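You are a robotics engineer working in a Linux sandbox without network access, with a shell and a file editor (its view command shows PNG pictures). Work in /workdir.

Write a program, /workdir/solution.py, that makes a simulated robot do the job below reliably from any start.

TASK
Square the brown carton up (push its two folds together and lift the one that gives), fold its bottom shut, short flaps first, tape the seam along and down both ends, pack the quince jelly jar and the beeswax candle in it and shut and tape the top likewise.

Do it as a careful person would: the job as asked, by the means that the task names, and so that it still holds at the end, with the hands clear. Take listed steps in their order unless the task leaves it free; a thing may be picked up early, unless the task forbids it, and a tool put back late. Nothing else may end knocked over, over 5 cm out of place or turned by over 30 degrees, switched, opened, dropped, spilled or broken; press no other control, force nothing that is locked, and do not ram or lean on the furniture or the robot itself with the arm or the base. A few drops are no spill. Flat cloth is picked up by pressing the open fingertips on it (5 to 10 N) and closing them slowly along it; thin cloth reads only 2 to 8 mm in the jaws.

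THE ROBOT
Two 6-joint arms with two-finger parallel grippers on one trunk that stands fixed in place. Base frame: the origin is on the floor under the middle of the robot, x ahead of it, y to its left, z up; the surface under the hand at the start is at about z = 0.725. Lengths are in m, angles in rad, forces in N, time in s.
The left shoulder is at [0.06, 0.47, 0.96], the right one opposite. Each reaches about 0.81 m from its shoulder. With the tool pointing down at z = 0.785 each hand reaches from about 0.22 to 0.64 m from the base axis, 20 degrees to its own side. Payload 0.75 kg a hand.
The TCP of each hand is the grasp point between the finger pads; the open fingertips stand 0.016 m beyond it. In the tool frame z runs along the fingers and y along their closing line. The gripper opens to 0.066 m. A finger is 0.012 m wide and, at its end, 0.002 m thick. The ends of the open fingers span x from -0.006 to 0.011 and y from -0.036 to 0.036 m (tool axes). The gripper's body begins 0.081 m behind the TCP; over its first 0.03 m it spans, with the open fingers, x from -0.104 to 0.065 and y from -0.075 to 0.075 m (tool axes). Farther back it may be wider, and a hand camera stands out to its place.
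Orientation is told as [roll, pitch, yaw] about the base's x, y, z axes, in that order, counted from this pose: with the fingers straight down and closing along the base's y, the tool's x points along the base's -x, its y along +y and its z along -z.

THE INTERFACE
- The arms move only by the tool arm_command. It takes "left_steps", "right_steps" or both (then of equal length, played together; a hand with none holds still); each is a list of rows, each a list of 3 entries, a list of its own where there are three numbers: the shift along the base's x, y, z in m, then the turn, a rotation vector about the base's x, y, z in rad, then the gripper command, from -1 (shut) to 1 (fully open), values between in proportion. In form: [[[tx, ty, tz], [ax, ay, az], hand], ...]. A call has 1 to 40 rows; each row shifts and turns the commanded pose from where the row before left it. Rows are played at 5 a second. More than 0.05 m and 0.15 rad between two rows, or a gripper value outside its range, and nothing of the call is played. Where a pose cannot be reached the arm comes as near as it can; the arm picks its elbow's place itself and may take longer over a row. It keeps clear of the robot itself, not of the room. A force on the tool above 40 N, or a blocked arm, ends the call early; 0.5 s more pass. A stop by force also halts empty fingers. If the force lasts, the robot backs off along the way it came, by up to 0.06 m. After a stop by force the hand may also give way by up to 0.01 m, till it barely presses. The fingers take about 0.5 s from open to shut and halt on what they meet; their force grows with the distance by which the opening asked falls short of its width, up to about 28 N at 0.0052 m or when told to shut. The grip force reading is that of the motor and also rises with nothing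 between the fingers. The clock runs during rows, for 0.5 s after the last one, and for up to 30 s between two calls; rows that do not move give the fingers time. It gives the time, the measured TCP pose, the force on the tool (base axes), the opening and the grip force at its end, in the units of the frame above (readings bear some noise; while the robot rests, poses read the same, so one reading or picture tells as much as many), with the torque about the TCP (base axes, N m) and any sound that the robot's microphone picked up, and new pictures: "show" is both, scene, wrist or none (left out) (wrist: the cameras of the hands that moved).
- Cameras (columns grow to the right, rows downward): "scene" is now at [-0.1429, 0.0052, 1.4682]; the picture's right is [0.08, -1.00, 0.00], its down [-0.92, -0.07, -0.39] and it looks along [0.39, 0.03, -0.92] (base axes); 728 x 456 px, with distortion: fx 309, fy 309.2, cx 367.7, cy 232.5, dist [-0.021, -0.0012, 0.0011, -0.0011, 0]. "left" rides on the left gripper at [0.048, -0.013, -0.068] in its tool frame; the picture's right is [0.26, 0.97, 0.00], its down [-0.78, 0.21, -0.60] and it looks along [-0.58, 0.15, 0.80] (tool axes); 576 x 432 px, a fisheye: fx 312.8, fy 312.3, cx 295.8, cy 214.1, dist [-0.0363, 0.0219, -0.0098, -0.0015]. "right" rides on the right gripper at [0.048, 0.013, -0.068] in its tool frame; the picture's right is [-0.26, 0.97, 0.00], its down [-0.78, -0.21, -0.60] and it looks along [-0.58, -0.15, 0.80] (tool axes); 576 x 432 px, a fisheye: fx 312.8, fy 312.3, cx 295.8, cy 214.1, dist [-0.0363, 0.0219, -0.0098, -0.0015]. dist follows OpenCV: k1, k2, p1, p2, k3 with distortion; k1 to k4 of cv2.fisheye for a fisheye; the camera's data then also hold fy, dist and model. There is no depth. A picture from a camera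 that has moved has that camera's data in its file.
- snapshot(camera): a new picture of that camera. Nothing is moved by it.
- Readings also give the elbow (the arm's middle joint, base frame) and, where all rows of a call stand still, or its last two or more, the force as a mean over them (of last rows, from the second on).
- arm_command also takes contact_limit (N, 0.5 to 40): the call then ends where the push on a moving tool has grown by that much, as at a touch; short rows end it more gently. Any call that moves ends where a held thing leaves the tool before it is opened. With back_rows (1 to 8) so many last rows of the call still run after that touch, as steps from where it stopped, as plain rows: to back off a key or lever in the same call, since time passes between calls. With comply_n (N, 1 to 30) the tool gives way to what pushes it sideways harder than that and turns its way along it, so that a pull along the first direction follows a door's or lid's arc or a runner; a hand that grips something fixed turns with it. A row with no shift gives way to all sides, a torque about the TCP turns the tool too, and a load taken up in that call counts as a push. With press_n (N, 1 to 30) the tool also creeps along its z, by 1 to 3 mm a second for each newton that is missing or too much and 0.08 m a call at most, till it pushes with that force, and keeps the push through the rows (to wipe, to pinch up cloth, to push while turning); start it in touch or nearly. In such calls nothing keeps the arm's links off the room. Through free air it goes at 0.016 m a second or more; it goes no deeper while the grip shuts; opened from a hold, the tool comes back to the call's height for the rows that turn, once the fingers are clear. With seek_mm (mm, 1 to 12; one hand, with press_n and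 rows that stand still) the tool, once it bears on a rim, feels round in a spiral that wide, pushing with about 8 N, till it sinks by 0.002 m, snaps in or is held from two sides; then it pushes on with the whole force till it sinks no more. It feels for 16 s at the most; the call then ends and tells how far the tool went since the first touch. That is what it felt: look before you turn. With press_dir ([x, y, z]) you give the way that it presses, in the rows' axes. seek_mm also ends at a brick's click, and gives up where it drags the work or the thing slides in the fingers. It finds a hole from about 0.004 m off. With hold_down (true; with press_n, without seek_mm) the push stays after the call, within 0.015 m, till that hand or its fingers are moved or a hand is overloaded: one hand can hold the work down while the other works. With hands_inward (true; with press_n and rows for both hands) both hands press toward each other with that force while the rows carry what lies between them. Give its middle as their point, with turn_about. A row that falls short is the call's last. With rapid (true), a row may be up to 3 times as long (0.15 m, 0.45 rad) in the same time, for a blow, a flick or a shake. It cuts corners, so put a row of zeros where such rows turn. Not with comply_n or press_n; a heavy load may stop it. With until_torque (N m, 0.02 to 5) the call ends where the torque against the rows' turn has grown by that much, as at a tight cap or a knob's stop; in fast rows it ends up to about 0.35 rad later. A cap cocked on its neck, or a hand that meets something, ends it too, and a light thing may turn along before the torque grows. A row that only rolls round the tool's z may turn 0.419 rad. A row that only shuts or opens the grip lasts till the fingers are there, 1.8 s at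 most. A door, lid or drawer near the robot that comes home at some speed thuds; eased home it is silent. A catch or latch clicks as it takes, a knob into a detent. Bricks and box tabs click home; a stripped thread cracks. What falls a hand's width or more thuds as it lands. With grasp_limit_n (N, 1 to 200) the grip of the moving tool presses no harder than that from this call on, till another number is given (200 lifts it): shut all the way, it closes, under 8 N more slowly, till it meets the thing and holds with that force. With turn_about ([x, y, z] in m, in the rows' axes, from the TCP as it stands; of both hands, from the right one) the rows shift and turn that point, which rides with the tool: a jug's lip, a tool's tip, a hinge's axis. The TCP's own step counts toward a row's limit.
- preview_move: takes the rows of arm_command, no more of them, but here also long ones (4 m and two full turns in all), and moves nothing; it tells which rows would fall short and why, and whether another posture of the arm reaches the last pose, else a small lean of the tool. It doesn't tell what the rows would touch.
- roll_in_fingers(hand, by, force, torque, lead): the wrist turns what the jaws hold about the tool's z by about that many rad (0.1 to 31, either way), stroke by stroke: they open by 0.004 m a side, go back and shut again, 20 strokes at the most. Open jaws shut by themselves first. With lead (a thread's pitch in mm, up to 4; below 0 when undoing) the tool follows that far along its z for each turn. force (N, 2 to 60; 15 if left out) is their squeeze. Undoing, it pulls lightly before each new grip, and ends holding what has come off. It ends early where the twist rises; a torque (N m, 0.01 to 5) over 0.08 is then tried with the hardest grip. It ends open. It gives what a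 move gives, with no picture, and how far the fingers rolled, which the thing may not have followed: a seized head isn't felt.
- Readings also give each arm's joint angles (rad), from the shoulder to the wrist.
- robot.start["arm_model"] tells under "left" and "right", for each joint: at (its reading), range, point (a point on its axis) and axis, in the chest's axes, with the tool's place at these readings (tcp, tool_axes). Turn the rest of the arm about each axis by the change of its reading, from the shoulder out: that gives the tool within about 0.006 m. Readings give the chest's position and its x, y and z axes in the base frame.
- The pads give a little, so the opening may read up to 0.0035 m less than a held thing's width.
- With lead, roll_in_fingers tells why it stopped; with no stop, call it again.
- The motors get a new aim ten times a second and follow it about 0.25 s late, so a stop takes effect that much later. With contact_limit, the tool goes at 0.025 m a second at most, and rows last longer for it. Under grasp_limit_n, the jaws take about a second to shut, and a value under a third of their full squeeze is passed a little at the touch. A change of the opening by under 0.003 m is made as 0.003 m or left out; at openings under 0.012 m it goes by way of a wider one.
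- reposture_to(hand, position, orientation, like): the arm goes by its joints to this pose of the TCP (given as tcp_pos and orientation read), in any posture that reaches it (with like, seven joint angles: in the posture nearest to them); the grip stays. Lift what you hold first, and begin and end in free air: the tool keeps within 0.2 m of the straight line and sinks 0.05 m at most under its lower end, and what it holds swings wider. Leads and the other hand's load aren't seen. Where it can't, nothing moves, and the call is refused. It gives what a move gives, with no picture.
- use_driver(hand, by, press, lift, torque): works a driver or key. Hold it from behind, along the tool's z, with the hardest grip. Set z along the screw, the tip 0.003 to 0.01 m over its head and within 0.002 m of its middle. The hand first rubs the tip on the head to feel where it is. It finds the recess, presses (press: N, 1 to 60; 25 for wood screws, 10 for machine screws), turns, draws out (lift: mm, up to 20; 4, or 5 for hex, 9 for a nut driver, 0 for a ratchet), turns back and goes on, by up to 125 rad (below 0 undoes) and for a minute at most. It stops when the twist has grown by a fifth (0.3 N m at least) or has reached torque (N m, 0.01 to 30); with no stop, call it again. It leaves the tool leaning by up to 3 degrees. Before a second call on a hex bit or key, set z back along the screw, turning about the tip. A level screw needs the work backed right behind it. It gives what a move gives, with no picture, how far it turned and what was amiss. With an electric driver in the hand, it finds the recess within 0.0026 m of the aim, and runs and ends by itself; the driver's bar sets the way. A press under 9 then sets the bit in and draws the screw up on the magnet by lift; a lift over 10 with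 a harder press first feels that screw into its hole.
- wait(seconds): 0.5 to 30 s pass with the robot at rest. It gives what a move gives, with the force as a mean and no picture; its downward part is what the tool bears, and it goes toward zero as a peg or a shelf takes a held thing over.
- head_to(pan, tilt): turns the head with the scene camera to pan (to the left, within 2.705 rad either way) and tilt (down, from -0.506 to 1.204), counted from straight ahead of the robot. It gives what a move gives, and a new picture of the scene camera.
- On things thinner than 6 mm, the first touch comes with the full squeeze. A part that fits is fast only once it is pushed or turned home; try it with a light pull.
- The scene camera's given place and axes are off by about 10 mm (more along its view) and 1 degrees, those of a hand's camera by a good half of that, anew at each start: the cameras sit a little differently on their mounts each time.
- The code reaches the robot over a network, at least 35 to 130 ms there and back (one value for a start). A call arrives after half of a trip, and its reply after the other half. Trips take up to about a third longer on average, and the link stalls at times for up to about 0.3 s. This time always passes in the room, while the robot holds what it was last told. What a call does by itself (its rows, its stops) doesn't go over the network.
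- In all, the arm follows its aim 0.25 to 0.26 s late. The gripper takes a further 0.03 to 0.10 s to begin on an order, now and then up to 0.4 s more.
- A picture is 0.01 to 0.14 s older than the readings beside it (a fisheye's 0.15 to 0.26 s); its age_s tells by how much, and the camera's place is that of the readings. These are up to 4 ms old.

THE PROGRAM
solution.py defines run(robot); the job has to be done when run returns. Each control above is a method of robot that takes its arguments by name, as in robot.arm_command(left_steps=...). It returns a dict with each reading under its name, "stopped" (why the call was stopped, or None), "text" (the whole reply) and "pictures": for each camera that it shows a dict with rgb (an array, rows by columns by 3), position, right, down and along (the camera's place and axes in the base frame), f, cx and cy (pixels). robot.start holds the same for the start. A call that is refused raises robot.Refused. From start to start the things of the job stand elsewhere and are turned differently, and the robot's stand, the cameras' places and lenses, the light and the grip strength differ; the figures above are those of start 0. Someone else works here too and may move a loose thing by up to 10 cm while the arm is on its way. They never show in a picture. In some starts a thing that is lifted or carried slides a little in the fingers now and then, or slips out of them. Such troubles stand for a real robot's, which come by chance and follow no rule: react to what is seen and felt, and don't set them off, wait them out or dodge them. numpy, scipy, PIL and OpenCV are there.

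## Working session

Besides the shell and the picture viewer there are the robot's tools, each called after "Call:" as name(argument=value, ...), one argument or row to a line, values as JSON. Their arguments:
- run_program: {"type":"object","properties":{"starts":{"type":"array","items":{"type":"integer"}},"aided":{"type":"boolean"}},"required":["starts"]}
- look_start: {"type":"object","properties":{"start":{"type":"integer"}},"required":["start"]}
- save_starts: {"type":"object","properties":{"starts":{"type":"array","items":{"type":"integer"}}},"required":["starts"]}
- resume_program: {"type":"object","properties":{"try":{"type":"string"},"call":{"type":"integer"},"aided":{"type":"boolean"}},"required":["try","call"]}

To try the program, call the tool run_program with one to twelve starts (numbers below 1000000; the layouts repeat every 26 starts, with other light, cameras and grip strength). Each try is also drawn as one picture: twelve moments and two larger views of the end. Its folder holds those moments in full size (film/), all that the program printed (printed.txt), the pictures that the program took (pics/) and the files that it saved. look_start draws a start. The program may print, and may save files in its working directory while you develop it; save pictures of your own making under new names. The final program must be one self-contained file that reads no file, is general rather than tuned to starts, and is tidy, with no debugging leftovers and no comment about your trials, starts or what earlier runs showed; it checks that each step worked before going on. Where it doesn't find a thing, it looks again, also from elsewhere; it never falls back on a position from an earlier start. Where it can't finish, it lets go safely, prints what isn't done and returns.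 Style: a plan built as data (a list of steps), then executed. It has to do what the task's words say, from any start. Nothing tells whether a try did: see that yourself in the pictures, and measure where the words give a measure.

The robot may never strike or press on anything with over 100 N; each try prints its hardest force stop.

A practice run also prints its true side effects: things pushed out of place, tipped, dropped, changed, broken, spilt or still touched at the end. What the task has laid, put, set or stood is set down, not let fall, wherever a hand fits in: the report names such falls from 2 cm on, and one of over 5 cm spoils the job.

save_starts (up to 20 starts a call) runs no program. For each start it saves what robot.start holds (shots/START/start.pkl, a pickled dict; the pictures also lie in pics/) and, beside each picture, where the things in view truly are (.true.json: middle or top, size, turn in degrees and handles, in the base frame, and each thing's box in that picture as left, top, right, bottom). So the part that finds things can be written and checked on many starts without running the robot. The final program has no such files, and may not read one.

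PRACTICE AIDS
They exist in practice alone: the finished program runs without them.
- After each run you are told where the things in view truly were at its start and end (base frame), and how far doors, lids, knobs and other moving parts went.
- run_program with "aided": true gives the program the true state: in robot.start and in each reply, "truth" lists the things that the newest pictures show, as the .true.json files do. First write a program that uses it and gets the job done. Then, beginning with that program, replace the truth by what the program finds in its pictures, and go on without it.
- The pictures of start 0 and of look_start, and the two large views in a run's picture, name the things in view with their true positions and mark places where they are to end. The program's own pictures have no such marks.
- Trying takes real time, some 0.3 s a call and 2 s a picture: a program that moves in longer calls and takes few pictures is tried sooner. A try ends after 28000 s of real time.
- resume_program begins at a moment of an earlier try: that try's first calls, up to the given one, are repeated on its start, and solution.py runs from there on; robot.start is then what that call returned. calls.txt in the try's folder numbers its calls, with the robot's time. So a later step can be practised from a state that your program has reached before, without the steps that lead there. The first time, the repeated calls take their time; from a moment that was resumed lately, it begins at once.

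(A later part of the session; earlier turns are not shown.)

```bash
cd /workdir/dev; cat dbg.py logwrap.py mk.sh res.py p.sh cam.py geo.py kin.py; ./p.sh 075_start2 | head -60
```

```text
import pickle, copy
STATES = {}
def _pack(v):
    if isinstance(v, Way): return ('__way', v.p.copy(), v.R.copy(), v.wrench.copy(), v.grip)
    if type(v).__name__ == 'Carton': return ('__carton', {n: getattr(v, n) for n in ('stance', 'x', 'y', 'yaw', 'angle', 'flaps', 'taped')})
    if isinstance(v, dict): return {k: _pack(x) for k, x in v.items()}
    return copy.deepcopy(v)
def _unpack(v):
    if isinstance(v, tuple) and len(v) == 5 and isinstance(v[0], str) and v[0] == '__way': return Way(v[1], v[2], v[3][:3], v[4], v[3][3:])
    if isinstance(v, tuple) and len(v) == 2 and isinstance(v[0], str) and v[0] == '__carton': return Carton(**v[1])
    if isinstance(v, dict): return {k: _unpack(x) for k, x in v.items()}
    return v
np.set_printoptions(precision=3, suppress=True, linewidth=200)
class Dbg(Arms):
    quiet = False
    def __init__(s, robot):
        s.T = {}; s.now = {}; s.sounds = []; super().__init__(robot); s.note(robot.start)
        if 'RESUME' in globals(): s.__dict__.update(_unpack(pickle.loads(RESUME)))
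        if getattr(robot._r, 'mock', 0) is True: robot._r.pose = {h: (s.order[h].p, s.order[h].R) for h in HANDS}
    def note(s, r):
        if r.get('truth'):
            s.now = {t['name'].replace('brown carton ', ''): t for t in r['truth']}; s.T.update(s.now)
        for l in r.get('text', '').split('\n'):
            if 'out of reach' in l or 'sound' in l.lower() or 'heard' in l.lower(): print('   !!!' if 'reach' in l else '   ))', l[:200])
        if r.get('stopped'): print('   STOP', r['stopped'][:110])
        if hasattr(s, 'lead'): STATES[round(r.get('clock', s.last['clock']), 1)] = _pack({k: v for k, v in s.__dict__.items() if k not in ('robot', 'last', 'now', 'job')})
        return super().note(r)
    def world(s, **kw):
        if s.last.get('mock') or getattr(s.robot._r, 'mock', 0) is True: s.robot._r.world(**kw)
    def show(s, tag, *hs):
        for h in hs or HANDS:
            a, g = s.at(h), s.goal[h]
            print(tag, h[0], 't', s.last['clock'], *([np.degrees(joints(s.last, h)).round()] if s.last.get('mock') else []), 'p', a.p, 'e', np.round((a.p - g.p) * 1000), np.round(np.degrees(rvec(a.R @ g.R.T))), 'F', s.last[h + '_ft_force'], 'op', s.opening(h))
    def snap(s, c='scene', say=True):
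        r = s.note(s.robot.snapshot(camera=c))
        if say and r.get('truth'): s.state()
        return r['pictures'][c]
    def state(s):
        T = s.now; g = lambda n: ('%.0f' % (T[n]['now'] + 0.01)) if n in T else '?'
        w = [T[n]['now'] for n in ('left wall', 'right wall') if n in T] + [180 - T[n]['now'] for n in ('back wall',) if n in T]
        o = ['wall', '%.0f' % w[0] if w else '?']
        for e in ('bottom', 'top'): o += [e[0] + '[' + ' '.join(g(f'{k} {e} flap') for k in ('left', 'right', 'front', 'back')) + ']']
        for n, t in T.items():
            if n == 'brown carton' or ('tape gun' in n and getattr(s, 'gun', 0)): o.append(f"{n[-3:]} {t['centre']} y{t['yaw']} t{t['tilt']}")
            elif 'tape' in n and 'gun' not in n: o.append(str(t))
        print('   TRUE', *o)
def cpose(b):
    T = b.now; exs = []; eys = []
    for n, s in (('front bottom flap', -1), ('back bottom flap', 1), ('front top flap', 1), ('back top flap', -1)):
        if n in T: exs.append(s * np.array(T[n]['axis']))
    for n in ('left wall', 'back wall', 'right wall'):
        if n in T: eys.append(-np.array(T[n]['axis']))
    ex = unit(np.mean(exs, 0)); ey = np.mean(eys, 0); ey = unit(ey - ex * (ey @ ex)); ez = np.cross(ex, ey)
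    w = [T[n]['now'] for n in ('left wall', 'right wall') if n in T] + [180 - T[n]['now'] for n in ('back wall',) if n in T]
    th = rad(w[0]); c = np.array(T['brown carton']['centre']) + .0018 * ez + .0645 * (np.cos(th) * ex + np.sin(th) * ez)
    return c, np.column_stack([ex, ey, ez]), th
def stand(b):
    if getattr(b, 'expect', None) and b.last.get('mock'): return b.expect
    b.snap(); c, C, th = cpose(b); ex = unit(C[:, 0] * [1, 1, 0])
    if ex[1] > 0: ex = -ex
    return c + .0507 * Z, ex, np.cross(Z, ex)
def play(robot, steps, **state):
    """Runs steps, and keeps the whole state after each, to be resumed from."""
    j = Job(robot); j.arms.__dict__.pop('after', None); j.__dict__.update(_unpack(j.arms.__dict__.pop('jobstate', {}))); j.eyes.__dict__.update(_unpack(j.arms.__dict__.pop('eyestate', {}))); j.__dict__.update(state)
    if j.carton is not None: j.eyes.began = 1
    for st in steps:
        name, *args = st if isinstance(st, tuple) else (st,)
        print('==== STEP', name, *args, 't', j.arms.last['clock'])
        getattr(j, name)(*args)
        j.arms.wait(.5); t = round(j.arms.last['clock'], 1)
        STATES[t]['jobstate'] = _pack({k: v for k, v in j.__dict__.items() if k not in ('arms', 'eyes')})
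        STATES[t]['eyestate'] = _pack({k: v for k, v in j.eyes.__dict__.items() if k not in ('arms', 'b', 'robot')})
        STATES[t]['after'] = name
    return j


import pickle as _pk
_run = run
class _Log:
    def __init__(s, r):
        s._r = r; s.start = r.start; s.Refused = r.Refused; s.log = [('start', {}, s._strip(r.start))]
    def _strip(s, r):
        r = dict(r); r['pictures'] = {c: {k: (v if k != 'rgb' else int(np.asarray(v, np.int64).sum())) for k, v in p.items()} for c, p in (r.get('pictures') or {}).items()}; return r
    def __getattr__(s, n):
        def f(**kw):
            r = getattr(s._r, n)(**kw); s.log.append((n, kw, s._strip(r))); return r
        return f
def run(robot):
    import sys, traceback
    L = _Log(robot); mock = getattr(robot, 'mock', False) is True
    if mock: return _run(L)
    out = sys.stdout; sys.stdout = open('log.txt', 'w', buffering=1); note = ''
    try: _run(L)
    except Exception as e:
        note = 'EXC %r at %s' % (e, ' '.join(f'{f.name}:{f.lineno}' for f in traceback.extract_tb(e.__traceback__)[2:])); print(note)
    finally:
        sys.stdout = out; _pk.dump(L.log, open('log.pkl', 'wb')); _pk.dump(STATES, open('states.pkl', 'wb'))
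        print(*[l[:160] for l in open('log.txt').read().split('\n') if l.startswith(('EXC', '>>', 'Not done', 'Done'))][-12:], sep='\n')
#!/bin/bash
cd /workdir/dev; (echo "from scipy.spatial import cKDTree"; cat kin.py arms.py dbg.py "$@" logwrap.py) > ../solution.py
"""python3 res.py RUN [STEPNAME|CALL] -> ord.py with the state after that step; without, lists the steps"""
import sys, pickle, glob
run = glob.glob('/workdir/runs/' + sys.argv[1] + '*')[0]
calls = [(int(l.split()[0]), float(l.split()[1]), l.split()[3]) for l in open(run + '/calls.txt') if l.split()[0].isdigit()]
S = pickle.load(open(run + '/states.pkl', 'rb'))
def call_at(t): return min((c for c in calls if c[2] == 'wait'), key=lambda c: abs(c[1] - t))[0]
if len(sys.argv) < 3:
    print([(v['after'], t, call_at(t)) for t, v in S.items() if 'after' in v]); sys.exit()
if sys.argv[2].isdigit(): t = [c[1] for c in calls if c[0] == int(sys.argv[2])][0]; k = min(S, key=lambda x: abs(x - t)); n = sys.argv[2]
else: k = [t for t, v in S.items() if v.get('after') == sys.argv[2]][-1]; n = call_at(k)
print('try', run.split('/')[-1], 'call', n, 't', k); open('/workdir/dev/ord.py', 'w').write('RESUME = %r\n' % pickle.dumps(S[k]))
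#!/bin/bash
# p.sh RUN [pattern] : printed output, shortened
f=$(ls -d /workdir/runs/$1* | head -1); g=$f/log.txt; [ -f $g ] || g=$f/printed.txt; cat $g | sed 's/  */ /g; s/np.float64//g' | cut -c1-${W:-150} | grep -E "${2:-.}"
import numpy as np, cv2, json
from kin import *
from PIL import Image
class Cam:
    def __init__(s, d, rgb=None):
        s.rgb = d.get('rgb') if rgb is None else rgb
        s.p = np.array(d['position'], float)
        R = np.column_stack([d['right'], d['down'], d['along']]); u, _, v = np.linalg.svd(R); s.R = u @ v
        s.f = np.array([d['f'], d['fy']]); s.c = np.array([d['cx'], d['cy']]); s.k = np.array(d['dist'], float); s.fish = d['model'] == 'fisheye'
    def moved(s, dp, dr):
        import copy; c = copy.copy(s); c.p = s.p + dp; c.R = rot(dr) @ s.R; return c
    def project(s, P):
        q = (np.asarray(P, float) - s.p) @ s.R; k = s.k
        if s.fish:
            r = np.hypot(q[..., 0], q[..., 1]) + 1e-12; t = np.arctan2(r, q[..., 2]); t2 = t * t
            xy = q[..., :2] * (t * (1 + t2 * (k[0] + t2 * (k[1] + t2 * (k[2] + t2 * k[3])))) / r)[..., None]
        else:
            x, y = q[..., 0] / q[..., 2], q[..., 1] / q[..., 2]; r2 = x * x + y * y; g = 1 + r2 * (k[0] + r2 * (k[1] + r2 * k[4]))
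            xy = np.stack([x * g + 2 * k[2] * x * y + k[3] * (r2 + 2 * x * x), y * g + k[2] * (r2 + 2 * y * y) + 2 * k[3] * x * y], -1)
        return xy * s.f + s.c
    def rays(s, uv):
        uv = np.asarray(uv, float); K = np.array([[s.f[0], 0, s.c[0]], [0, s.f[1], s.c[1]], [0, 0, 1]])
        xy = (cv2.fisheye.undistortPoints(uv.reshape(-1, 1, 2), K, s.k) if s.fish else cv2.undistortPoints(uv.reshape(-1, 1, 2), K, s.k)).reshape(uv.shape)
        d = np.concatenate([xy, np.ones(xy.shape[:-1] + (1,))], -1) @ s.R.T
        return d / np.linalg.norm(d, axis=-1, keepdims=True)
    def on_plane(s, uv, z):
        d = s.rays(uv); return s.p + d * ((z - s.p[2]) / d[..., 2])[..., None]
def load(png):
    return Cam(json.load(open(png[:-4] + '.json')), np.array(Image.open(png).convert('RGB')))
def draw(cam, segs, scale=2, img=None, col=(0, 0, 255)):
    if img is None: img = cv2.resize(cam.rgb, None, fx=scale, fy=scale, interpolation=cv2.INTER_CUBIC)
    for a, b in segs:
        P = np.linspace(a, b, 12)
        if (((P - cam.p) @ cam.R)[:, 2] < 0.005).any(): continue
        uv = (cam.project(P) + .5) * scale - .5
        cv2.polylines(img, [np.round(uv * 8).astype(np.int32)], False, col, 1, cv2.LINE_AA, 3)
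    return img
"""Point models of hands, arms and the gun, for designing poses."""
from kin import *
def boxpts(lo, hi, n=(3, 3, 3)):
    return np.array(np.meshgrid(*[np.linspace(a, b, k) for a, b, k in zip(lo, hi, n)])).reshape(3, -1).T
def hand_pts(op=0.):
    P = []
    for d in np.linspace(0, .09, 10):
        for s in (-1, 1):
            for x in (-.006 - d * .2, .006 + d * .2):
                P += [[x, s * op / 2, .016 - d], [x, s * min(op / 2 + .002 + d * .5, .075), .016 - d]]
    P = [np.array(P), boxpts([-.033, -.075, -.104], [.025, .075, -.079], (3, 9, 2)), boxpts([.035, -.025, -.094], [.065, .03, -.07], (2, 3, 2)),
         boxpts([-.125, -.045, -.149], [-.045, .045, -.104], (5, 5, 3))]
    a = np.linspace(0, 2 * np.pi, 10, endpoint=False)
    P += [np.c_[.036 * np.cos(a), .036 * np.sin(a), z + 0 * a] for z in np.linspace(-.11, -.23, 7)]
    return np.vstack(P)
def arm_pts(h, q, op=0.):
    p, F, pts, _ = fk(h, q, True); el, wr = pts[2], pts[4]
    d = unit(wr - el); u = unit(np.cross(d, Z + .01)); v = np.cross(d, u); a = np.linspace(0, 2 * np.pi, 8, endpoint=False)
    fore = np.vstack([el + (wr - el) * k + .036 * (np.outer(np.cos(a), u) + np.outer(np.sin(a), v)) for k in np.linspace(0, 1, 12)])
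    return np.vstack([p + hand_pts(op) @ F.T, fore])
def gun_pts():
    a = np.linspace(0, 2 * np.pi, 20, endpoint=False); P = []
    for z in (-.029, 0, .025):
        P += [np.c_[.012 * np.cos(a[::2]), .012 * np.sin(a[::2]), z + 0 * a[::2]], np.c_[-.11 + .055 * np.cos(a), .058 + .055 * np.sin(a), z + 0 * a], [[-.014, .026, z]]]
    P += [boxpts([-.295, .023, -.015], [-.174, .045, .015], (8, 2, 2)), [[-.174 * k, -.008 + .03 * k, -.029] for k in np.linspace(0, 1, 10)]]
    return np.vstack(P)
def dbox(P, c, A, half):
    d = np.abs((P - c) @ A) - half
    return (np.linalg.norm(np.maximum(d, 0), axis=1) + np.minimum(d.max(1), 0)).min()
def dboard(P): return dbox(P, np.array([-.1, 0, .733]), np.eye(3), np.array([.3, .7, .1]))
def dpts(P, Q):
    from scipy.spatial import cKDTree
    return cKDTree(P).query(Q)[0].min()
import numpy as np
from scipy.spatial.transform import Rotation as Rot
R0 = np.diag([-1., 1., -1.])
X, Y, Z = np.eye(3)
rad = np.radians
def rpy2R(o): return Rot.from_euler('xyz', o).as_matrix() @ R0
def R2rpy(R): return Rot.from_matrix(R @ R0.T).as_euler('xyz')
def rot(v): return Rot.from_rotvec(v).as_matrix()
def rvec(R): return Rot.from_matrix(R).as_rotvec()
def unit(v):
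    v = np.asarray(v, float); return v / np.linalg.norm(v)
def frame(z, y):
    z = unit(z); y = np.asarray(y, float); y = unit(y - z * (y @ z)); return np.column_stack([np.cross(y, z), y, z])
SH = {'left': np.array([0.06, 0.47, 0.96]), 'right': np.array([0.06, -0.47, 0.96])}
LIM = np.array([[-3.054, 3.054], [-1.815, 1.2217], [0.035, 3.1067], [-3.054, 3.054], [-1.8326, 2.199], [-3.054, 3.054]])
def Ry(a): c, s = np.cos(a), np.sin(a); return np.array([[c, 0, s], [0, 1, 0], [-s, 0, c]])
def Rz(a): c, s = np.cos(a), np.sin(a); return np.array([[c, -s, 0], [s, c, 0], [0, 0, 1]])
def Rx(a): c, s = np.cos(a), np.sin(a); return np.array([[1, 0, 0], [0, c, -s], [0, s, c]])
def fk(h, q, full=False):
    g = 1 if h == 'right' else -1
    A = Rz(g * q[0]); B = A @ Ry(q[1]); el = SH[h] + B @ [0.06, 0, 0.3]
    C = B @ Ry(q[2]); D = C @ Rz(g * q[3]); wr = el + C @ [0, 0, 0.3]
    E = D @ Ry(q[4]); F = E @ Rz(g * q[5]); p = wr + F @ [0, 0, 0.2]
    if full: return p, F, [SH[h], SH[h], el, el, wr, wr], [g * Z, A[:, 1], A[:, 1], g * C[:, 2], D[:, 1], g * E[:, 2]]
    return p, F
def ik(h, p, R):
    g = 1 if h == 'right' else -1
    w = np.asarray(p) - 0.2 * R[:, 2] - SH[h]
    a = np.arctan2(w[1], w[0]); r = np.hypot(w[0], w[1]); d = np.linalg.norm(w); l1 = np.hypot(.06, .3); off = np.arctan2(.06, .3)
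    c = (d * d - l1 * l1 - .09) / (2 * l1 * .3)
    if abs(c) > 1: return []
    e = np.arccos(c); q2 = np.arctan2(r, w[2]) - np.arctan2(.3 * np.sin(e), l1 + .3 * np.cos(e)) - off; q3 = e + off
    M = (Rz(a) @ Ry(q2 + q3)).T @ R
    out = []
    for s in (1, -1):
        q5 = s * np.arccos(np.clip(M[2, 2], -1, 1)); q4 = np.arctan2(s * M[1, 2], s * M[0, 2]); q6 = np.arctan2(s * M[2, 1], -s * M[2, 0])
        out.append(np.array([g * a, q2, q3, g * q4, q5, g * q6]))
    return out
def margin(q): return np.min(np.minimum(q - LIM[:, 0], LIM[:, 1] - q))
def joints(L, h): return np.delete(np.array(L[h + '_joint angles']), 2)
KP = np.array([70., 250, 250, 80, 120, 15])
def jac(h, q):
    p, F, pts, axs = fk(h, q, True)
    return np.array([np.r_[np.cross(a, p - o), a] for o, a in zip(pts, axs)]).T
==== STEP begin t 0.0
 TRUE wall 2 b[0 ? 0 ?] t[? ? ? 0] ton [0.407, 0.024, 0.727] y-120.0 t0
 carton lying [ 0.375 -0.032 0.731] yaw -119.4 angle 2.0 [0. 0. 0. 0.]
==== STEP square t 12.1
 TRUE wall 2 b[0 ? 0 0] t[0 ? 0 0] ton [0.407, 0.024, 0.727] y-120.0 t0
 carton lying [ 0.375 -0.032 0.731] yaw -119.4 angle 2.0 [0. 0. 0. 0.]
 STOP stopped in row 8 (left hand): the force on the tool changed by as much as was asked; the commanded pose now li
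 STOP stopped in row 8 (right hand): the force on the tool changed by as much as was asked; the commanded pose now l
 TRUE wall 2 b[0 ? 0 0] t[0 ? 0 0] ton [0.444, 0.042, 0.727] y-92.0 t0
 carton lying [ 0.442 -0.022 0.731] yaw -91.7 angle 2.0 [0. 0. 0. 0.]
 TRUE wall 2 b[0 ? 0 0] t[0 ? 0 0] ton [0.444, 0.042, 0.727] y-92.0 t0
 carton lying [ 0.442 -0.022 0.731] yaw -91.7 angle 2.0 [0. 0. 0. 0.]
 STOP stopped in row 8 (left hand): the force on the tool changed by as much as was asked; the commanded pose now li
 STOP stopped in row 6 (right hand): the force on the tool changed by as much as was asked; the commanded pose now l
{'left': (0.7223816580667367), 'right': (0.7266504677479191)}
ready l t 44.8 p [0.448 0.165 0.735] e [ 1. -0. -0.] [-0. 0. 0.] F [0.9, -0.5, -2.6] op 0.0
ready r t 44.8 p [ 0.44 -0.172 0.754] e [3. 2. 2.] [ 0. -0. -0.] F [1.5, 1.8, -1.6] op 0.0661
pressed l t 47.6 p [0.45 0.155 0.734] e [ 3. 5. -2.] [ 0. -0. 1.] F [-1.9, 7.8, 7.6] op 0.0
pressed r t 47.6 p [ 0.435 -0.157 0.751] e [-3. 3. -1.] [-0. 0. 1.] F [-4.3, -6.8, 2.7] op 0.0661
span 0.3304905701035037
7 l t 49.0 p [0.45 0.154 0.734] e [-0. -2. -2.] [ 0. -0. -1.] F [-2.4, 17.7, 5.9] op 0.0
7 r t 49.0 p [ 0.436 -0.158 0.757] e [ 1. -2. -6.] [-1. 0. 1.] F [-1.5, -17.1, -2.5] op 0.0661
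 TRUE wall 2 b[0 ? 0 0] t[0 ? 0 0] ton [0.445, 0.047, 0.729] y-92.0 t1
0.0001718067291141545
 STOP stopped in row 2 (left hand): the force on the tool passed its limit at 40 N (the readings are from after the 
EXC Trouble('stopped in row 2 (left hand): the force on the tool passed its limit at 40 N (the readings are from after the stop); the commanded pose i
```

```bash
cd /workdir/dev; for s in 4 9 15; do echo "== $s"; W=130 ./p.sh 075_start$s 'ready|pressed|^[0-9]|span|TRUE|EXC|left' | sed 's/b\[.*ton//' | tail -n +3 | head -44; done
```

```text
== 4
 STOP stopped in row 7 (left hand): the force on the tool changed by as much as was asked; the commanded pose now li
 TRUE wall 2  [0.478, 0.074, 0.727] y-109.0 t0
 TRUE wall 2  [0.478, 0.074, 0.727] y-109.0 t0
 STOP stopped in row 9 (left hand): the force on the tool changed by as much as was asked; the commanded pose now li
{'left': (0.7212429896501962), 'right': (0.7285316832335945)}
ready l t 43.3 p [0.516 0.191 0.733] e [-1. 0. -1.] [ 0. 0. -0.] F [0.9, 1.3, -1.7] op 0.0
ready r t 43.3 p [ 0.409 -0.131 0.754] e [ 0. -0. 0.] [-0. 0. -0.] F [0.6, -0.5, -0.8] op 0.066
pressed l t 46.1 p [0.507 0.168 0.734] e [-6. -9. -1.] [-0. 0. -1.] F [-0.7, 5.7, 4.3] op 0.0
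pressed r t 46.1 p [ 0.412 -0.127 0.75 ] e [-2. -9. -4.] [-1. 2. -1.] F [-12.5, -17.5, 18.3] op 0.066
span 0.3287390687789303
7 l t 47.5 p [0.509 0.167 0.735] e [ 2. -1. 1.] [ 0. -0. -0.] F [2.4, 16.1, 0.4] op 0.0
7 r t 47.5 p [ 0.407 -0.125 0.754] e [ -3. 1. -11.] [-1. 1. 1.] F [-2.0, -12.3, -3.8] op 0.066
 TRUE wall 2  [0.476, 0.064, 0.729] y-108.0 t0
0.00045057763110400995
 STOP stopped in row 1 (left hand): the arm was blocked; the commanded pose is now the measured one
EXC Trouble('stopped in row 1 (left hand): the arm was blocked; the commanded pose is now the measured one') at play:307 square:61
== 9
 STOP stopped in row 7 (left hand): the force on the tool changed by as much as was asked; the commanded pose now li
 TRUE wall 2  [0.441, 0.027, 0.727] y-82.0 t0
 TRUE wall 2  [0.441, 0.027, 0.727] y-82.0 t0
 STOP stopped in row 6 (left hand): the force on the tool changed by as much as was asked; the commanded pose now li
 TRUE wall 2  [0.451, 0.023, 0.727] y-90.0 t0
 TRUE wall 2  [0.451, 0.023, 0.727] y-90.0 t0
 STOP stopped in row 8 (left hand): the force on the tool changed by as much as was asked; the commanded pose now li
{'left': (0.7226992551249225), 'right': (0.7300299613940988)}
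ready l t 52.0 p [0.45 0.146 0.735] e [ 0. 0. -1.] [ 0. 0. -0.] F [-0.6, -0.4, -1.4] op 0.0
ready r t 52.0 p [ 0.453 -0.193 0.756] e [0. 1. 0.] [-0. -0. 0.] F [2.4, 1.3, -2.7] op 0.0659
pressed l t 54.8 p [0.453 0.136 0.734] e [ 3. 4. -2.] [ 0. -0. 0.] F [-2.1, 9.2, 7.5] op 0.0
pressed r t 54.8 p [ 0.451 -0.175 0.754] e [-2. 5. -1.] [-0. -0. 1.] F [-1.8, -6.6, 2.0] op 0.0659
span 0.32840169526844487
7 l t 56.2 p [0.454 0.134 0.735] e [ 0. -2. -2.] [ 1. -0. -1.] F [-3.5, 20.0, 8.4] op 0.0
7 r t 56.2 p [ 0.456 -0.174 0.761] e [ 4. -0. -5.] [-1. -0. 0.] F [1.3, -19.0, -2.4] op 0.0662
 TRUE wall 2  [0.453, 0.026, 0.729] y-89.0 t1
0.0016846871499570093
 STOP stopped in row 1 (left hand): the force on the tool passed its limit at 40 N (the readings are from after the 
EXC Trouble('stopped in row 1 (left hand): the force on the tool passed its limit at 40 N (the readings are from after the stop); 
== 15
 STOP stopped in row 6 (left hand): the force on the tool changed by as much as was asked; the commanded pose now li
 TRUE wall 2  [0.448, 0.049, 0.727] y-93.0 t0
 TRUE wall 2  [0.448, 0.049, 0.727] y-93.0 t0
 STOP stopped in row 6 (left hand): the force on the tool changed by as much as was asked; the commanded pose now li
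{'left': (0.7315819599787006), 'right': (0.7275442529929235)}
ready l t 44.7 p [0.454 0.171 0.746] e [ 0. -0. 0.] [-0. -0. -0.] F [0.5, -0.5, -1.0] op 0.0
ready r t 44.7 p [ 0.438 -0.167 0.755] e [1. 1. 2.] [ 0. -0. -0.] F [2.1, 0.9, -1.2] op 0.0661
pressed l t 47.5 p [0.457 0.164 0.744] e [ 4. 6. -1.] [ 1. -0. 0.] F [-1.9, 8.9, 8.7] op 0.0
pressed r t 47.5 p [ 0.435 -0.151 0.751] e [-3. 3. -2.] [-0. 0. 0.] F [-1.4, -6.5, 0.4] op 0.0661
span 0.3332115200009335
7 l t 49.1 p [0.458 0.161 0.744] e [ 0. -3. -1.] [-0. -0. -1.] F [-3.2, 20.8, 10.4] op 0.0
7 r t 49.1 p [ 0.431 -0.152 0.757] e [-4. -2. -7.] [-1. 1. 0.] F [0.5, -16.3, -2.8] op 0.0661
 TRUE wall 2  [0.45, 0.053, 0.729] y-94.0 t1
0.0009631736836340776
14 l t 50.2 p [0.458 0.162 0.744] e [ 0. -3. -1.] [ 0. 0. -0.] F [0.1, 16.1, 8.9] op 0.0
14 r t 50.2 p [ 0.435 -0.151 0.772] e [-1. -4. -7.] [-1. 1. 1.] F [-1.1, -19.5, -1.4] op 0.0661
 TRUE wall 2  [0.451, 0.053, 0.734] y-93.0 t4
0.0014748491824635446
25 l t 51.8 p [0.458 0.162 0.744] e [ 1. -2. -2.] [ 0. 0. -1.] F [0.0, 9.5, 6.9] op 0.0
25 r t 51.8 p [ 0.441 -0.148 0.797] e [ 5. -10. -6.] [-1. 0. -0.] F [-0.4, -11.2, -1.2] op 0.0661
 TRUE wall 2  [0.452, 0.054, 0.741] y-93.0 t8
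0.001458412664723352
35 l t 53.2 p [0.458 0.163 0.743] e [ 1. -2. -2.] [ 0. 0. -0.] F [-1.1, 8.4, 9.0] op 0.0
35 r t 53.2 p [ 0.448 -0.145 0.815] e [ 12. -17. -7.] [-1. 0. -1.] F [-0.1, -12.3, -0.6] op 0.0661
 TRUE wall 2  [0.455, 0.055, 0.747] y-91.0 t12
0.0017766811509822844
 TRUE wall 2  [0.458, 0.081, 0.727] y-89.0 t0
 TRUE wall 2  [0.458, 0.081, 0.727] y-89.0 t0
 STOP stopped in row 6 (left hand): the force on the tool changed by as much as was asked; the commanded pose now li
 TRUE wall 2  [0.462, 0.045, 0.727] y-91.0 t0
 TRUE wall 2  [0.462, 0.045, 0.727] y-91.0 t0
 STOP stopped in row 6 (left hand): the force on the tool changed by as much as was asked; the commanded pose now li
{'left': (0.7317439246312591), 'right': (0.7305770764630957)}
ready l t 81.8 p [0.466 0.166 0.746] e [ 1. -1. 1.] [-0. -0. 0.] F [2.2, -1.4, -2.1] op 0.0
ready r t 81.8 p [ 0.458 -0.171 0.756] e [ 1. 1. -0.] [-0. 0. 0.] F [1.4, 1.0, -2.2] op 0.0661
pressed l t 84.7 p [0.469 0.161 0.744] e [ 5. 7. -2.] [ 0. -0. 1.] F [-2.3, 8.7, 6.1] op 0.0
pressed r t 84.7 p [ 0.457 -0.155 0.753] e [-1. 2. -3.] [-1. 0. 1.] F [-4.7, -7.9, 2.7] op 0.0661
span 0.3340011574243634
7 l t 86.1 p [0.469 0.16 0.744] e [-0. -1. -1.] [ 0. 0. -1.] F [-3.5, 21.5, 7.3] op 0.0
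7 r t 86.1 p [ 0.461 -0.155 0.759] e [ 4. -0. -8.] [-1. 0. 1.] F [0.3, -20.5, -3.0] op 0.0661
 TRUE wall 2  [0.465, 0.051, 0.729] y-91.0 t1
0.0012580168960872884
14 l t 87.3 p [0.469 0.16 0.744] e [ 0. -1. -1.] [ 0. -0. -1.] F [-3.4, 16.9, 4.7] op 0.0
14 r t 87.3 p [ 0.465 -0.154 0.778] e [ 8. -2. -5.] [-1. -1. 1.] F [1.3, -15.0, -0.9] op 0.0661
```

```bash
cd /workdir/dev; ls ../runs | tail -22; for s in 4 7 12; do echo "== $s"; W=130 ./p.sh 074_start$s | sed '/STEP stand/q' | grep -E "ready|pressed|^[0-9]|span|TRUE|EXC|'left" | sed 's/b\[.*ton//' | tail -n +3 | head -$([ $s = 4 ] && echo 70 || echo 22); done
```

```text
060_start0
061_start0
062_start0
063_start0
064_start0
065_start0
066_start0
067_start0
068_start0
069_start0
070_start0
071_start0
072_start0
073_start0
074_start12
074_start2
074_start4
074_start7
075_start15
075_start2
075_start4
075_start9
== 4
 TRUE wall 2  [0.479, 0.073, 0.727] y-109.0 t0
 TRUE wall 2  [0.479, 0.073, 0.727] y-109.0 t0
{'left': (0.7227255398570782), 'right': (0.7338178196224394)}
ready l t 45.3 p [0.517 0.19 0.736] e [-1. 0. 0.] [ 0. 0. -0.] F [-0.2, -0.3, -2.0] op 0.0
ready r t 45.3 p [ 0.41 -0.132 0.76 ] e [0. 0. 1.] [ 0. -0. 0.] F [2.5, 1.0, -1.4] op 0.066
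pressed l t 48.0 p [0.517 0.174 0.738] e [ 3. -2. 2.] [-0. -1. 0.] F [1.7, 5.0, 1.8] op 0.0
pressed r t 48.0 p [ 0.415 -0.119 0.759] e [ 1. -0. -0.] [-0. -0. -0.] F [-2.9, -7.3, 1.0] op 0.066
span 0.3284418669702919
7 l t 49.6 p [0.479 0.107 0.743] e [-38. -67. 7.] [-1. 0. -7.] F [-3.2, 1.1, 0.2] op 0.0
7 r t 49.6 p [ 0.408 -0.089 0.78 ] e [-8. 29. 10.] [ 2. -2. 2.] F [0.9, 0.4, -1.6] op 0.066
 TRUE wall 2  [0.482, 0.081, 0.727] y-109.0 t0
0.10228790228282006
 TRUE wall 2  [0.482, 0.084, 0.727] y-109.0 t0
 TRUE wall 2  [0.482, 0.084, 0.727] y-109.0 t0
 TRUE wall 2  [0.477, 0.076, 0.727] y-105.0 t0
 TRUE wall 2  [0.477, 0.076, 0.727] y-105.0 t0
{'left': (0.721481637939192), 'right': (0.7349400957937907)}
ready l t 81.4 p [0.51 0.193 0.735] e [ 0. -1. -0.] [ 0. -0. -0.] F [2.9, -2.1, -1.6] op 0.0
ready r t 81.4 p [ 0.417 -0.131 0.76 ] e [-1. 1. 0.] [0. 0. 1.] F [0.3, 0.8, -1.5] op 0.066
pressed l t 84.2 p [0.511 0.182 0.737] e [5. 1. 2.] [-0. -1. 1.] F [1.2, 5.0, 1.7] op 0.0
pressed r t 84.2 p [ 0.424 -0.118 0.76 ] e [2. 1. 0.] [ 0. -0. 0.] F [-4.4, -6.9, 0.7] op 0.066
span 0.33036519229194006
7 l t 85.7 p [0.476 0.121 0.741] e [-35. -61. 6.] [-1. 0. -6.] F [-2.7, 1.5, 1.3] op 0.0
7 r t 85.7 p [ 0.414 -0.083 0.781] e [-11. 34. 9.] [ 2. -2. 3.] F [0.2, -0.5, -1.5] op 0.066
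 TRUE wall 2  [0.464, 0.052, 0.727] y-104.0 t0
0.09951268335646271
 TRUE wall 2  [0.464, 0.059, 0.727] y-104.0 t0
 TRUE wall 2  [0.464, 0.059, 0.727] y-104.0 t0
 TRUE wall 2  [0.473, 0.069, 0.727] y-105.0 t0
 TRUE wall 2  [0.473, 0.069, 0.727] y-105.0 t0
{'left': (0.7229255398570782), 'right': (0.7368554528865447)}
ready l t 117.3 p [0.506 0.187 0.737] e [ 1. -1. 0.] [ 0. -0. -0.] F [3.5, -0.3, -1.7] op 0.0
ready r t 117.3 p [ 0.419 -0.137 0.765] e [3. 3. 3.] [ 1. -1. 0.] F [1.8, 1.3, -2.4] op 0.066
pressed l t 120.0 p [0.496 0.158 0.739] e [ -5. -16. 3.] [-0. -1. -1.] F [-1.0, 1.9, 1.8] op 0.0
pressed r t 120.0 p [ 0.419 -0.117 0.765] e [-1. 9. 3.] [ 1. -1. 1.] F [-1.8, -2.0, 0.6] op 0.066
span 0.30376723069921274
 TRUE wall 2  [0.469, 0.055, 0.727] y-104.0 t0
 TRUE wall 2  [0.469, 0.055, 0.727] y-104.0 t0
 TRUE wall 2  [0.472, 0.068, 0.727] y-104.0 t0
 TRUE wall 2  [0.472, 0.068, 0.727] y-104.0 t0
{'left': (0.7245253726745849), 'right': (0.7331197435197633)}
ready l t 148.6 p [0.501 0.187 0.738] e [ 0. -0. -0.] [-0. -0. -0.] F [2.0, -0.9, -1.8] op 0.0
ready r t 148.6 p [ 0.419 -0.142 0.758] e [-1. -0. -0.] [-0. -0. 0.] F [2.3, 2.3, -1.8] op 0.066
pressed l t 151.3 p [0.493 0.161 0.74 ] e [ -5. -13. 2.] [-0. -0. -1.] F [-2.8, 2.1, 1.6] op 0.0
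pressed r t 151.3 p [ 0.421 -0.125 0.759] e [-2. 3. 0.] [ 0. -0. 1.] F [-1.5, -2.3, 0.9] op 0.066
span 0.31268027261882714
7 l t 152.9 p [0.469 0.114 0.745] e [-24. -47. 7.] [-1. -0. -5.] F [-0.8, 3.7, 4.2] op 0.0
7 r t 152.9 p [ 0.412 -0.102 0.772] e [-10. 23. 2.] [ 1. -1. 2.] F [0.3, -2.7, -4.1] op 0.066
 TRUE wall 2  [0.473, 0.093, 0.73] y-107.0 t2
0.0720979389885634
 TRUE wall 2  [0.474, 0.095, 0.727] y-106.0 t0
 TRUE wall 2  [0.474, 0.095, 0.727] y-106.0 t0
 TRUE wall 2  [0.473, 0.076, 0.727] y-104.0 t0
 TRUE wall 2  [0.473, 0.076, 0.727] y-104.0 t0
{'left': (0.7215606066258073), 'right': (0.7327401488621209)}
ready l t 184.2 p [0.503 0.195 0.735] e [ 0. -0. 0.] [ 0. -0. -0.] F [0.3, -0.2, -1.8] op 0.0
ready r t 184.2 p [ 0.421 -0.133 0.759] e [-0. 2. 1.] [0. 0. 0.] F [2.9, 1.5, -1.8] op 0.066
pressed l t 186.9 p [0.505 0.182 0.737] e [6. 1. 2.] [-0. -1. 0.] F [-2.1, 8.3, 1.6] op 0.0
pressed r t 186.9 p [ 0.427 -0.12 0.758] e [3. 1. 0.] [-0. -0. -0.] F [-4.5, -7.1, 2.3] op 0.066
span 0.33017159318449435
7 l t 188.5 p [0.512 0.18 0.735] e [ 7. -2. 0.] [ 0. -1. -1.] F [2.6, 19.4, -0.3] op 0.0
7 r t 188.5 p [ 0.428 -0.119 0.762] e [ 1. -0. -7.] [-1. 0. 0.] F [-4.7, -16.4, -2.0] op 0.066
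 TRUE wall 4  [0.481, 0.076, 0.727] y-106.0 t0
0.0007995091092944384
14 l t 189.6 p [0.512 0.18 0.735] e [ 7. -2. 0.] [ 0. -1. -1.] F [2.6, 16.8, 1.2] op 0.0
14 r t 189.6 p [ 0.43 -0.118 0.778] e [ 2. -2. -7.] [-1. 0. -0.] F [-4.8, -16.5, -0.5] op 0.066
 TRUE wall 11  [0.481, 0.076, 0.727] y-105.0 t0
0.0017230938733878154
25 l t 191.1 p [0.511 0.181 0.735] e [ 6. -1. -0.] [-0. -1. -0.] F [5.4, 8.1, 2.2] op 0.0
25 r t 191.1 p [ 0.435 -0.111 0.804] e [ 6. -2. -4.] [-1. -0. -0.] F [-2.5, -9.3, 0.6] op 0.066
== 7
 TRUE wall 2  [0.455, 0.015, 0.727] y-96.0 t0
 TRUE wall 2  [0.455, 0.015, 0.727] y-96.0 t0
{'left': (0.7285609334396105), 'right': (0.7350555437684928)}
ready l t 40.1 p [0.467 0.136 0.742] e [-0. -1. 0.] [-0. -0. -0.] F [1.1, -0.3, -1.8] op 0.0
ready r t 40.1 p [ 0.434 -0.2 0.762] e [1. 1. 2.] [ 0. -0. -0.] F [0.9, 0.0, -0.2] op 0.0655
pressed l t 43.0 p [0.469 0.121 0.744] e [ 3. -2. 2.] [ 0. -1. 0.] F [-1.8, 5.5, 1.9] op 0.0
pressed r t 43.0 p [ 0.434 -0.186 0.76 ] e [-1. 0. -1.] [-0. 0. 0.] F [-1.7, -5.5, 1.3] op 0.0659
span 0.3276802366372484
7 l t 44.6 p [0.473 0.117 0.744] e [ 5. -4. 2.] [ 0. -1. -1.] F [-1.5, 20.2, 2.3] op 0.0
7 r t 44.6 p [ 0.433 -0.189 0.764] e [-1. -3. -7.] [-1. 1. 0.] F [0.8, -16.2, -2.8] op 0.0661
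 TRUE wall 2  [0.458, 0.011, 0.728] y-97.0 t1
0.0009306654383435253
14 l t 45.6 p [0.474 0.117 0.744] e [ 5. -4. 2.] [ 0. -1. -1.] F [1.7, 18.7, 1.9] op 0.0
14 r t 45.6 p [ 0.434 -0.188 0.779] e [ 0. -5. -8.] [-1. 0. -0.] F [-2.3, -18.7, -1.4] op 0.0661
 TRUE wall 2  [0.459, 0.011, 0.733] y-97.0 t3
0.0008807755957921382
25 l t 47.1 p [0.474 0.118 0.744] e [ 6. -3. 2.] [-0. -1. -1.] F [1.2, 9.4, 8.5] op 0.0
25 r t 47.1 p [ 0.44 -0.185 0.804] e [ 5. -11. -6.] [-1. 1. -1.] F [-1.2, -10.6, -0.9] op 0.0659
 TRUE wall 2  [0.461, 0.012, 0.74] y-96.0 t8
0.00020276626159232425
35 l t 48.4 p [0.475 0.119 0.744] e [ 6. -2. 2.] [-0. -1. -0.] F [1.7, 6.9, 6.3] op 0.0
35 r t 48.4 p [ 0.446 -0.181 0.824] e [ 10. -18. -6.] [-1. 1. -1.] F [-1.3, -11.0, 0.1] op 0.0659
== 12
 TRUE wall 2  [0.457, 0.036, 0.727] y-90.0 t0
 TRUE wall 2  [0.457, 0.036, 0.727] y-90.0 t0
{'left': (0.7284167648935383), 'right': (0.7341549201824641)}
ready l t 42.9 p [0.457 0.158 0.742] e [ 0. -1. 0.] [-0. 0. -0.] F [2.2, -1.0, -2.5] op 0.0
ready r t 42.9 p [ 0.456 -0.181 0.759] e [-1. -0. -1.] [-0. -0. 0.] F [0.3, 0.0, -1.6] op 0.0659
pressed l t 45.7 p [0.462 0.145 0.744] e [ 5. -0. 2.] [-0. -1. -0.] F [-0.8, 5.6, 2.2] op 0.0
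pressed r t 45.7 p [ 0.456 -0.167 0.759] e [-1. -0. -0.] [-0. -0. 0.] F [-3.0, -5.6, 0.8] op 0.0659
span 0.3289393744641661
7 l t 47.2 p [0.466 0.142 0.744] e [ 4. -2. 2.] [ 0. -1. -1.] F [-2.8, 18.4, 1.5] op 0.0
7 r t 47.2 p [ 0.452 -0.168 0.761] e [ -4. -2. -10.] [-1. 1. 0.] F [1.7, -16.6, -2.2] op 0.0659
 TRUE wall 2  [0.459, 0.033, 0.727] y-91.0 t0
0.00032137148180017006
14 l t 48.3 p [0.466 0.143 0.744] e [ 4. -1. 2.] [ 0. -1. -1.] F [-2.0, 20.8, 1.6] op 0.0
14 r t 48.3 p [ 0.455 -0.166 0.778] e [-1. -3. -9.] [-1. 1. 1.] F [0.1, -18.2, -0.5] op 0.0659
 TRUE wall 2  [0.46, 0.034, 0.732] y-91.0 t3
0.0005436756420575395
25 l t 49.7 p [0.468 0.144 0.744] e [ 6. -1. 2.] [-0. -1. -1.] F [1.5, 8.0, 1.3] op 0.0
25 r t 49.7 p [ 0.459 -0.163 0.804] e [ 3. -9. -6.] [-1. 0. -0.] F [1.1, -9.6, -0.9] op 0.0659
 TRUE wall 2  [0.462, 0.035, 0.74] y-90.0 t8
0.0001482707636032421
35 l t 51.1 p [0.468 0.145 0.744] e [6. 1. 2.] [-0. -1. -0.] F [0.0, 8.0, 5.3] op 0.0
35 r t 51.1 p [ 0.463 -0.159 0.823] e [ 8. -15. -6.] [-1. -0. -1.] F [0.2, -10.5, 0.0] op 0.0659
```

```bash
cd /workdir/dev; for r in 074_start2 074_start7 074_start12 061_start0 075_start15; do echo "== $r"; W=130 ./p.sh $r | sed '/STEP stand/q' | grep -E "^ TRUE|^[0-9]+ r|^0\.0|^-0\.0|rolled r|up r|'left" | sed 's/b\[.*ton//; s/ t [0-9.]* p/ p/; s/op .*//' | tail -n +3 | tr '\n' '|' | sed "s/|{/\n{/g; s/TRUE wall/w/g; s/\[0\.[0-9]*, -*0\.[0-9]*, 0\.[0-9]*\]//g; s/p \[[^]]*\]//g; s/\(0\.[0-9]\{4\}\)[0-9]*/\1/g" | cut -c1-900; echo; done
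```

```text
== 074_start2
 w 2   y-93.0 t0| w 2   y-93.0 t0
{'left': (0.7238), 'right': (0.7320)}|7 r  e [-3. -2. -8.] [-1. 1. 1.] F [0.0, -14.7, -2.5] | w 5   y-93.0 t1|0.0003|14 r  e [ 1. -3. -7.] [-1. 0. 1.] F [-0.5, -17.0, -0.3] | w 12   y-93.0 t1|0.0013|25 r  e [ 2. -4. -5.] [-1. 0. 1.] F [-0.8, -8.1, -0.9] | w 24   y-93.0 t1|0.0053|35 r  e [ 3. -5. -5.] [-1. 0. 0.] F [-0.2, -5.8, 0.3] | w 34   y-93.0 t1|0.0109|rolled r  e [ 3. -0. -1.] [-0. -0. 0.] F [-2.0, -5.9, 2.8] | w 67   y-91.0 t3|up r  e [-3. 6. -3.] [ 0. -0. 1.] F [-1.9, -4.2, 3.7] | w 108   y-93.0 t4|up r  e [-2. 2. -5.] [-0. 0. 1.] F [-3.8, -5.4, 2.9] | w 124   y-93.0 t5| w 71   y-91.0 t0|

== 074_start7
 w 2   y-96.0 t0| w 2   y-96.0 t0
{'left': (0.7285), 'right': (0.7350)}|7 r  e [-1. -3. -7.] [-1. 1. 0.] F [0.8, -16.2, -2.8] | w 2   y-97.0 t1|0.0009|14 r  e [ 0. -5. -8.] [-1. 0. -0.] F [-2.3, -18.7, -1.4] | w 2   y-97.0 t3|0.0008|25 r  e [ 5. -11. -6.] [-1. 1. -1.] F [-1.2, -10.6, -0.9] | w 2   y-96.0 t8|0.0002|35 r  e [ 10. -18. -6.] [-1. 1. -1.] F [-1.3, -11.0, 0.1] | w 2   y-95.0 t11|0.0001| w 2   y-96.0 t0| w 2   y-96.0 t0
{'left': (0.7269), 'right': (0.7352)}|7 r  e [ 1. -2. -6.] [-1. 0. 0.] F [-2.3, -20.0, -2.3] | w 4   y-96.0 t0|0.0013|14 r  e [ 3. -2. -2.] [-0. -0. 0.] F [-1.0, -16.5, -1.2] | w 13   y-96.0 t0|0.0025|25 r  e [ 4. -5. -2.] [-0. -0. -0.] F [-1.0, -7.6, -0.7] | w 24   y-96.0 t0|0.0060|35 r  e [ 7. -6. -4.] [-0. -0. -0.] F [-0.7, -6.9, 0.9] | w 32   y-95.0 t0|0.0113|rolled r  e [4. 1. 1.] [-0. -0. 0.] F [-3.0, -5.8, 4.0] | w 67   y-93.0 t2|up r  e [-2. 9. -1.] [ 0. -1. 1.] F [-2.1, -2.7, 3.6] | w 107   y-93.0 t2|up r  e [ 1. 5. -3.] [ 0. -1. 1.] F [-4.0, -6.6, 5.6] | w 123   y-93.0 t4| w 70   y-93.0 t0|

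== 074_start12
 w 2   y-90.0 t0| w 2   y-90.0 t0
{'left': (0.7284), 'right': (0.7341)}|7 r  e [ -4. -2. -10.] [-1. 1. 0.] F [1.7, -16.6, -2.2] | w 2   y-91.0 t0|0.0003|14 r  e [-1. -3. -9.] [-1. 1. 1.] F [0.1, -18.2, -0.5] | w 2   y-91.0 t3|0.0005|25 r  e [ 3. -9. -6.] [-1. 0. -0.] F [1.1, -9.6, -0.9] | w 2   y-90.0 t8|0.0001|35 r  e [ 8. -15. -6.] [-1. -0. -1.] F [0.2, -10.5, 0.0] | w 2   y-90.0 t11|-0.0002| w 2   y-90.0 t0| w 2   y-90.0 t0
{'left': (0.7267), 'right': (0.7349)}|7 r  e [-2. -1. -9.] [-1. 1. 1.] F [1.3, -17.3, -2.3] | w 3   y-90.0 t0|0.0008|14 r  e [ 2. -2. -6.] [-1. 0. 1.] F [0.1, -15.7, -1.1] | w 12   y-90.0 t0|0.0021|25 r  e [ 2. -4. -5.] [-1. 0. -0.] F [0.0, -8.5, -0.5] | w 23   y-90.0 t0|0.0059|35 r  e [ 4. -5. -4.] [-1. 0. -0.] F [0.1, -6.7, 0.4] | w 33   y-90.0 t0|0.0123|rolled r  e [ 4. -0. -0.] [-0. -0. 0.] F [-2.1, -6.2, 3.5] | w 66   y-86.0 t2|up r  e [-4. 9. -1.] [ 0. -0. 1.] F [-2.1, -4.4, 3.9] | w 107   y-87.0 t2|up r  e [-2. 4. -3.] [-0. -0. 0.] F [-3.9, -7.4, 4.9] | w 123   y-88.0 t4| w 68   y-88.0 t0|

== 061_start0
 w 2   y-88.0 t0| w 2   y-88.0 t0
{'left': (0.7312), 'right': (0.7351)}|7 r  e [-3. -3. -7.] [-1. 1. -0.] F [1.9, -15.4, -1.6] | w 4   y-89.0 t1|0.0009|14 r  e [ 2. -3. -6.] [-1. 0. 0.] F [-0.3, -16.9, -0.2] | w 12   y-88.0 t0|0.0024|25 r  e [ 3. -5. -6.] [-0. 0. -0.] F [-0.7, -8.7, -0.3] | w 23   y-88.0 t0|0.0063|35 r  e [ 3. -5. -5.] [-1. -0. -0.] F [0.5, -7.0, -0.1] | w 34   y-88.0 t1|0.0124|rolled r  e [ 4. -1. -0.] [ 0. -1. -0.] F [-1.4, -5.9, 5.0] | w 66   y-85.0 t2|up r  e [-3. 8. -1.] [ 0. -1. 1.] F [-1.8, -4.6, 3.7] | w 108   y-85.0 t3|up r  e [ 1. -1. -7.] [-1. 0. 0.] F [-5.9, -13.4, 6.1] | w 135   y-87.0 t8| w 76   y-85.0 t0| w 76   y-85.0 t0| w 75   y-91.0 t0| w 75   y-91.0 t0| w 88   y-96.0 t1| w 88   y-90.0 t89|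 w 89   y-90.0 t90| w 89   y-90.0 t90| w 89   y-90.0 t90|

== 075_start15
 w 2   y-93.0 t0| w 2   y-93.0 t0
{'left': (0.7315), 'right': (0.7275)}|7 r  e [-4. -2. -7.] [-1. 1. 0.] F [0.5, -16.3, -2.8] | w 2   y-94.0 t1|0.0009|14 r  e [-1. -4. -7.] [-1. 1. 1.] F [-1.1, -19.5, -1.4] | w 2   y-93.0 t4|0.0014|25 r  e [ 5. -10. -6.] [-1. 0. -0.] F [-0.4, -11.2, -1.2] | w 2   y-93.0 t8|0.0014|35 r  e [ 12. -17. -7.] [-1. 0. -1.] F [-0.1, -12.3, -0.6] | w 2   y-91.0 t12|0.0017| w 2   y-89.0 t0| w 2   y-89.0 t0| w 2   y-91.0 t0| w 2   y-91.0 t0
{'left': (0.7317), 'right': (0.7305)}|7 r  e [ 4. -0. -8.] [-1. 0. 1.] F [0.3, -20.5, -3.0] | w 2   y-91.0 t1|0.0012|14 r  e [ 8. -2. -5.] [-1. -1. 1.] F [1.3, -15.0, -0.9] | w 2   y-90.0 t5|0.0015|25 r  e [ 7. -8. -6.] [-0. -0. 0.] F [-0.3, -10.4, -1.7] | w 2   y-90.0 t8|0.0018|35 r  e [ 11. -13. -6.] [-1. -0. -1.] F [0.6, -10.2, -1.5] | w 2   y-90.0 t12|0.0019| w 2   y-88.0 t0| w 2   y-88.0 t0| w 2   y-90.0 t0| w 2   y-90.0 t0
{'left': (0.7306), 'right': (0.7261)}|7 r  e [ -4. -0. -11.] [-1. 1. 0.] F [1.2, -14.7, -3.0] | w 2   y-91.0 t0|0.0035|14 r  e [ -1. -3. -12.] [-1. 1. 1.] F [-1.1, -19.2, -2.1] | w 2   y-91.0 t3|0.0037|25 r  e [ 2. -9. -9.] [-1. 1. -0.] F [0.0, -10.1, -0.4] | w 2   y-90.0 t8|0.0040|35 r  e [ 8. -16. -9.] [-1. 1. -1.] F [0.0, -10.4, -0.3] | w 2   y-89.0 t11|0.0040| w 2   y-87.0 t0| w 2   y-87.0 t0| w 2   y-86.0 t0| w 2   y-86.0 t0
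{'left': (0.7325), 'right': (0.7321)}|7 r  e [ -3. -1. -11.] [-1. 1. 0.] F [3.2, -16.7, -2.2] | w 2   y-87.0 t1|0.0009|14 r  e [ 3. -3. -9.] [-1. 0. 1.] F [3.3, -16.2, -1.1] | w 2   y-86.0 t4|0.0012|25 r  e [ 5. -8. -7.] [-1. 0. -0.] F [0.4, -9.9, -1.9] | w 2   y-86.0 t8|0.0013|35 r  e [ 11. -16. -10.] [-1. 0. -1.] F [0.8, -9.8, -0.9] | w 2   y-85.0 t12|0.0012| w 2   y-83.0 t0|
```

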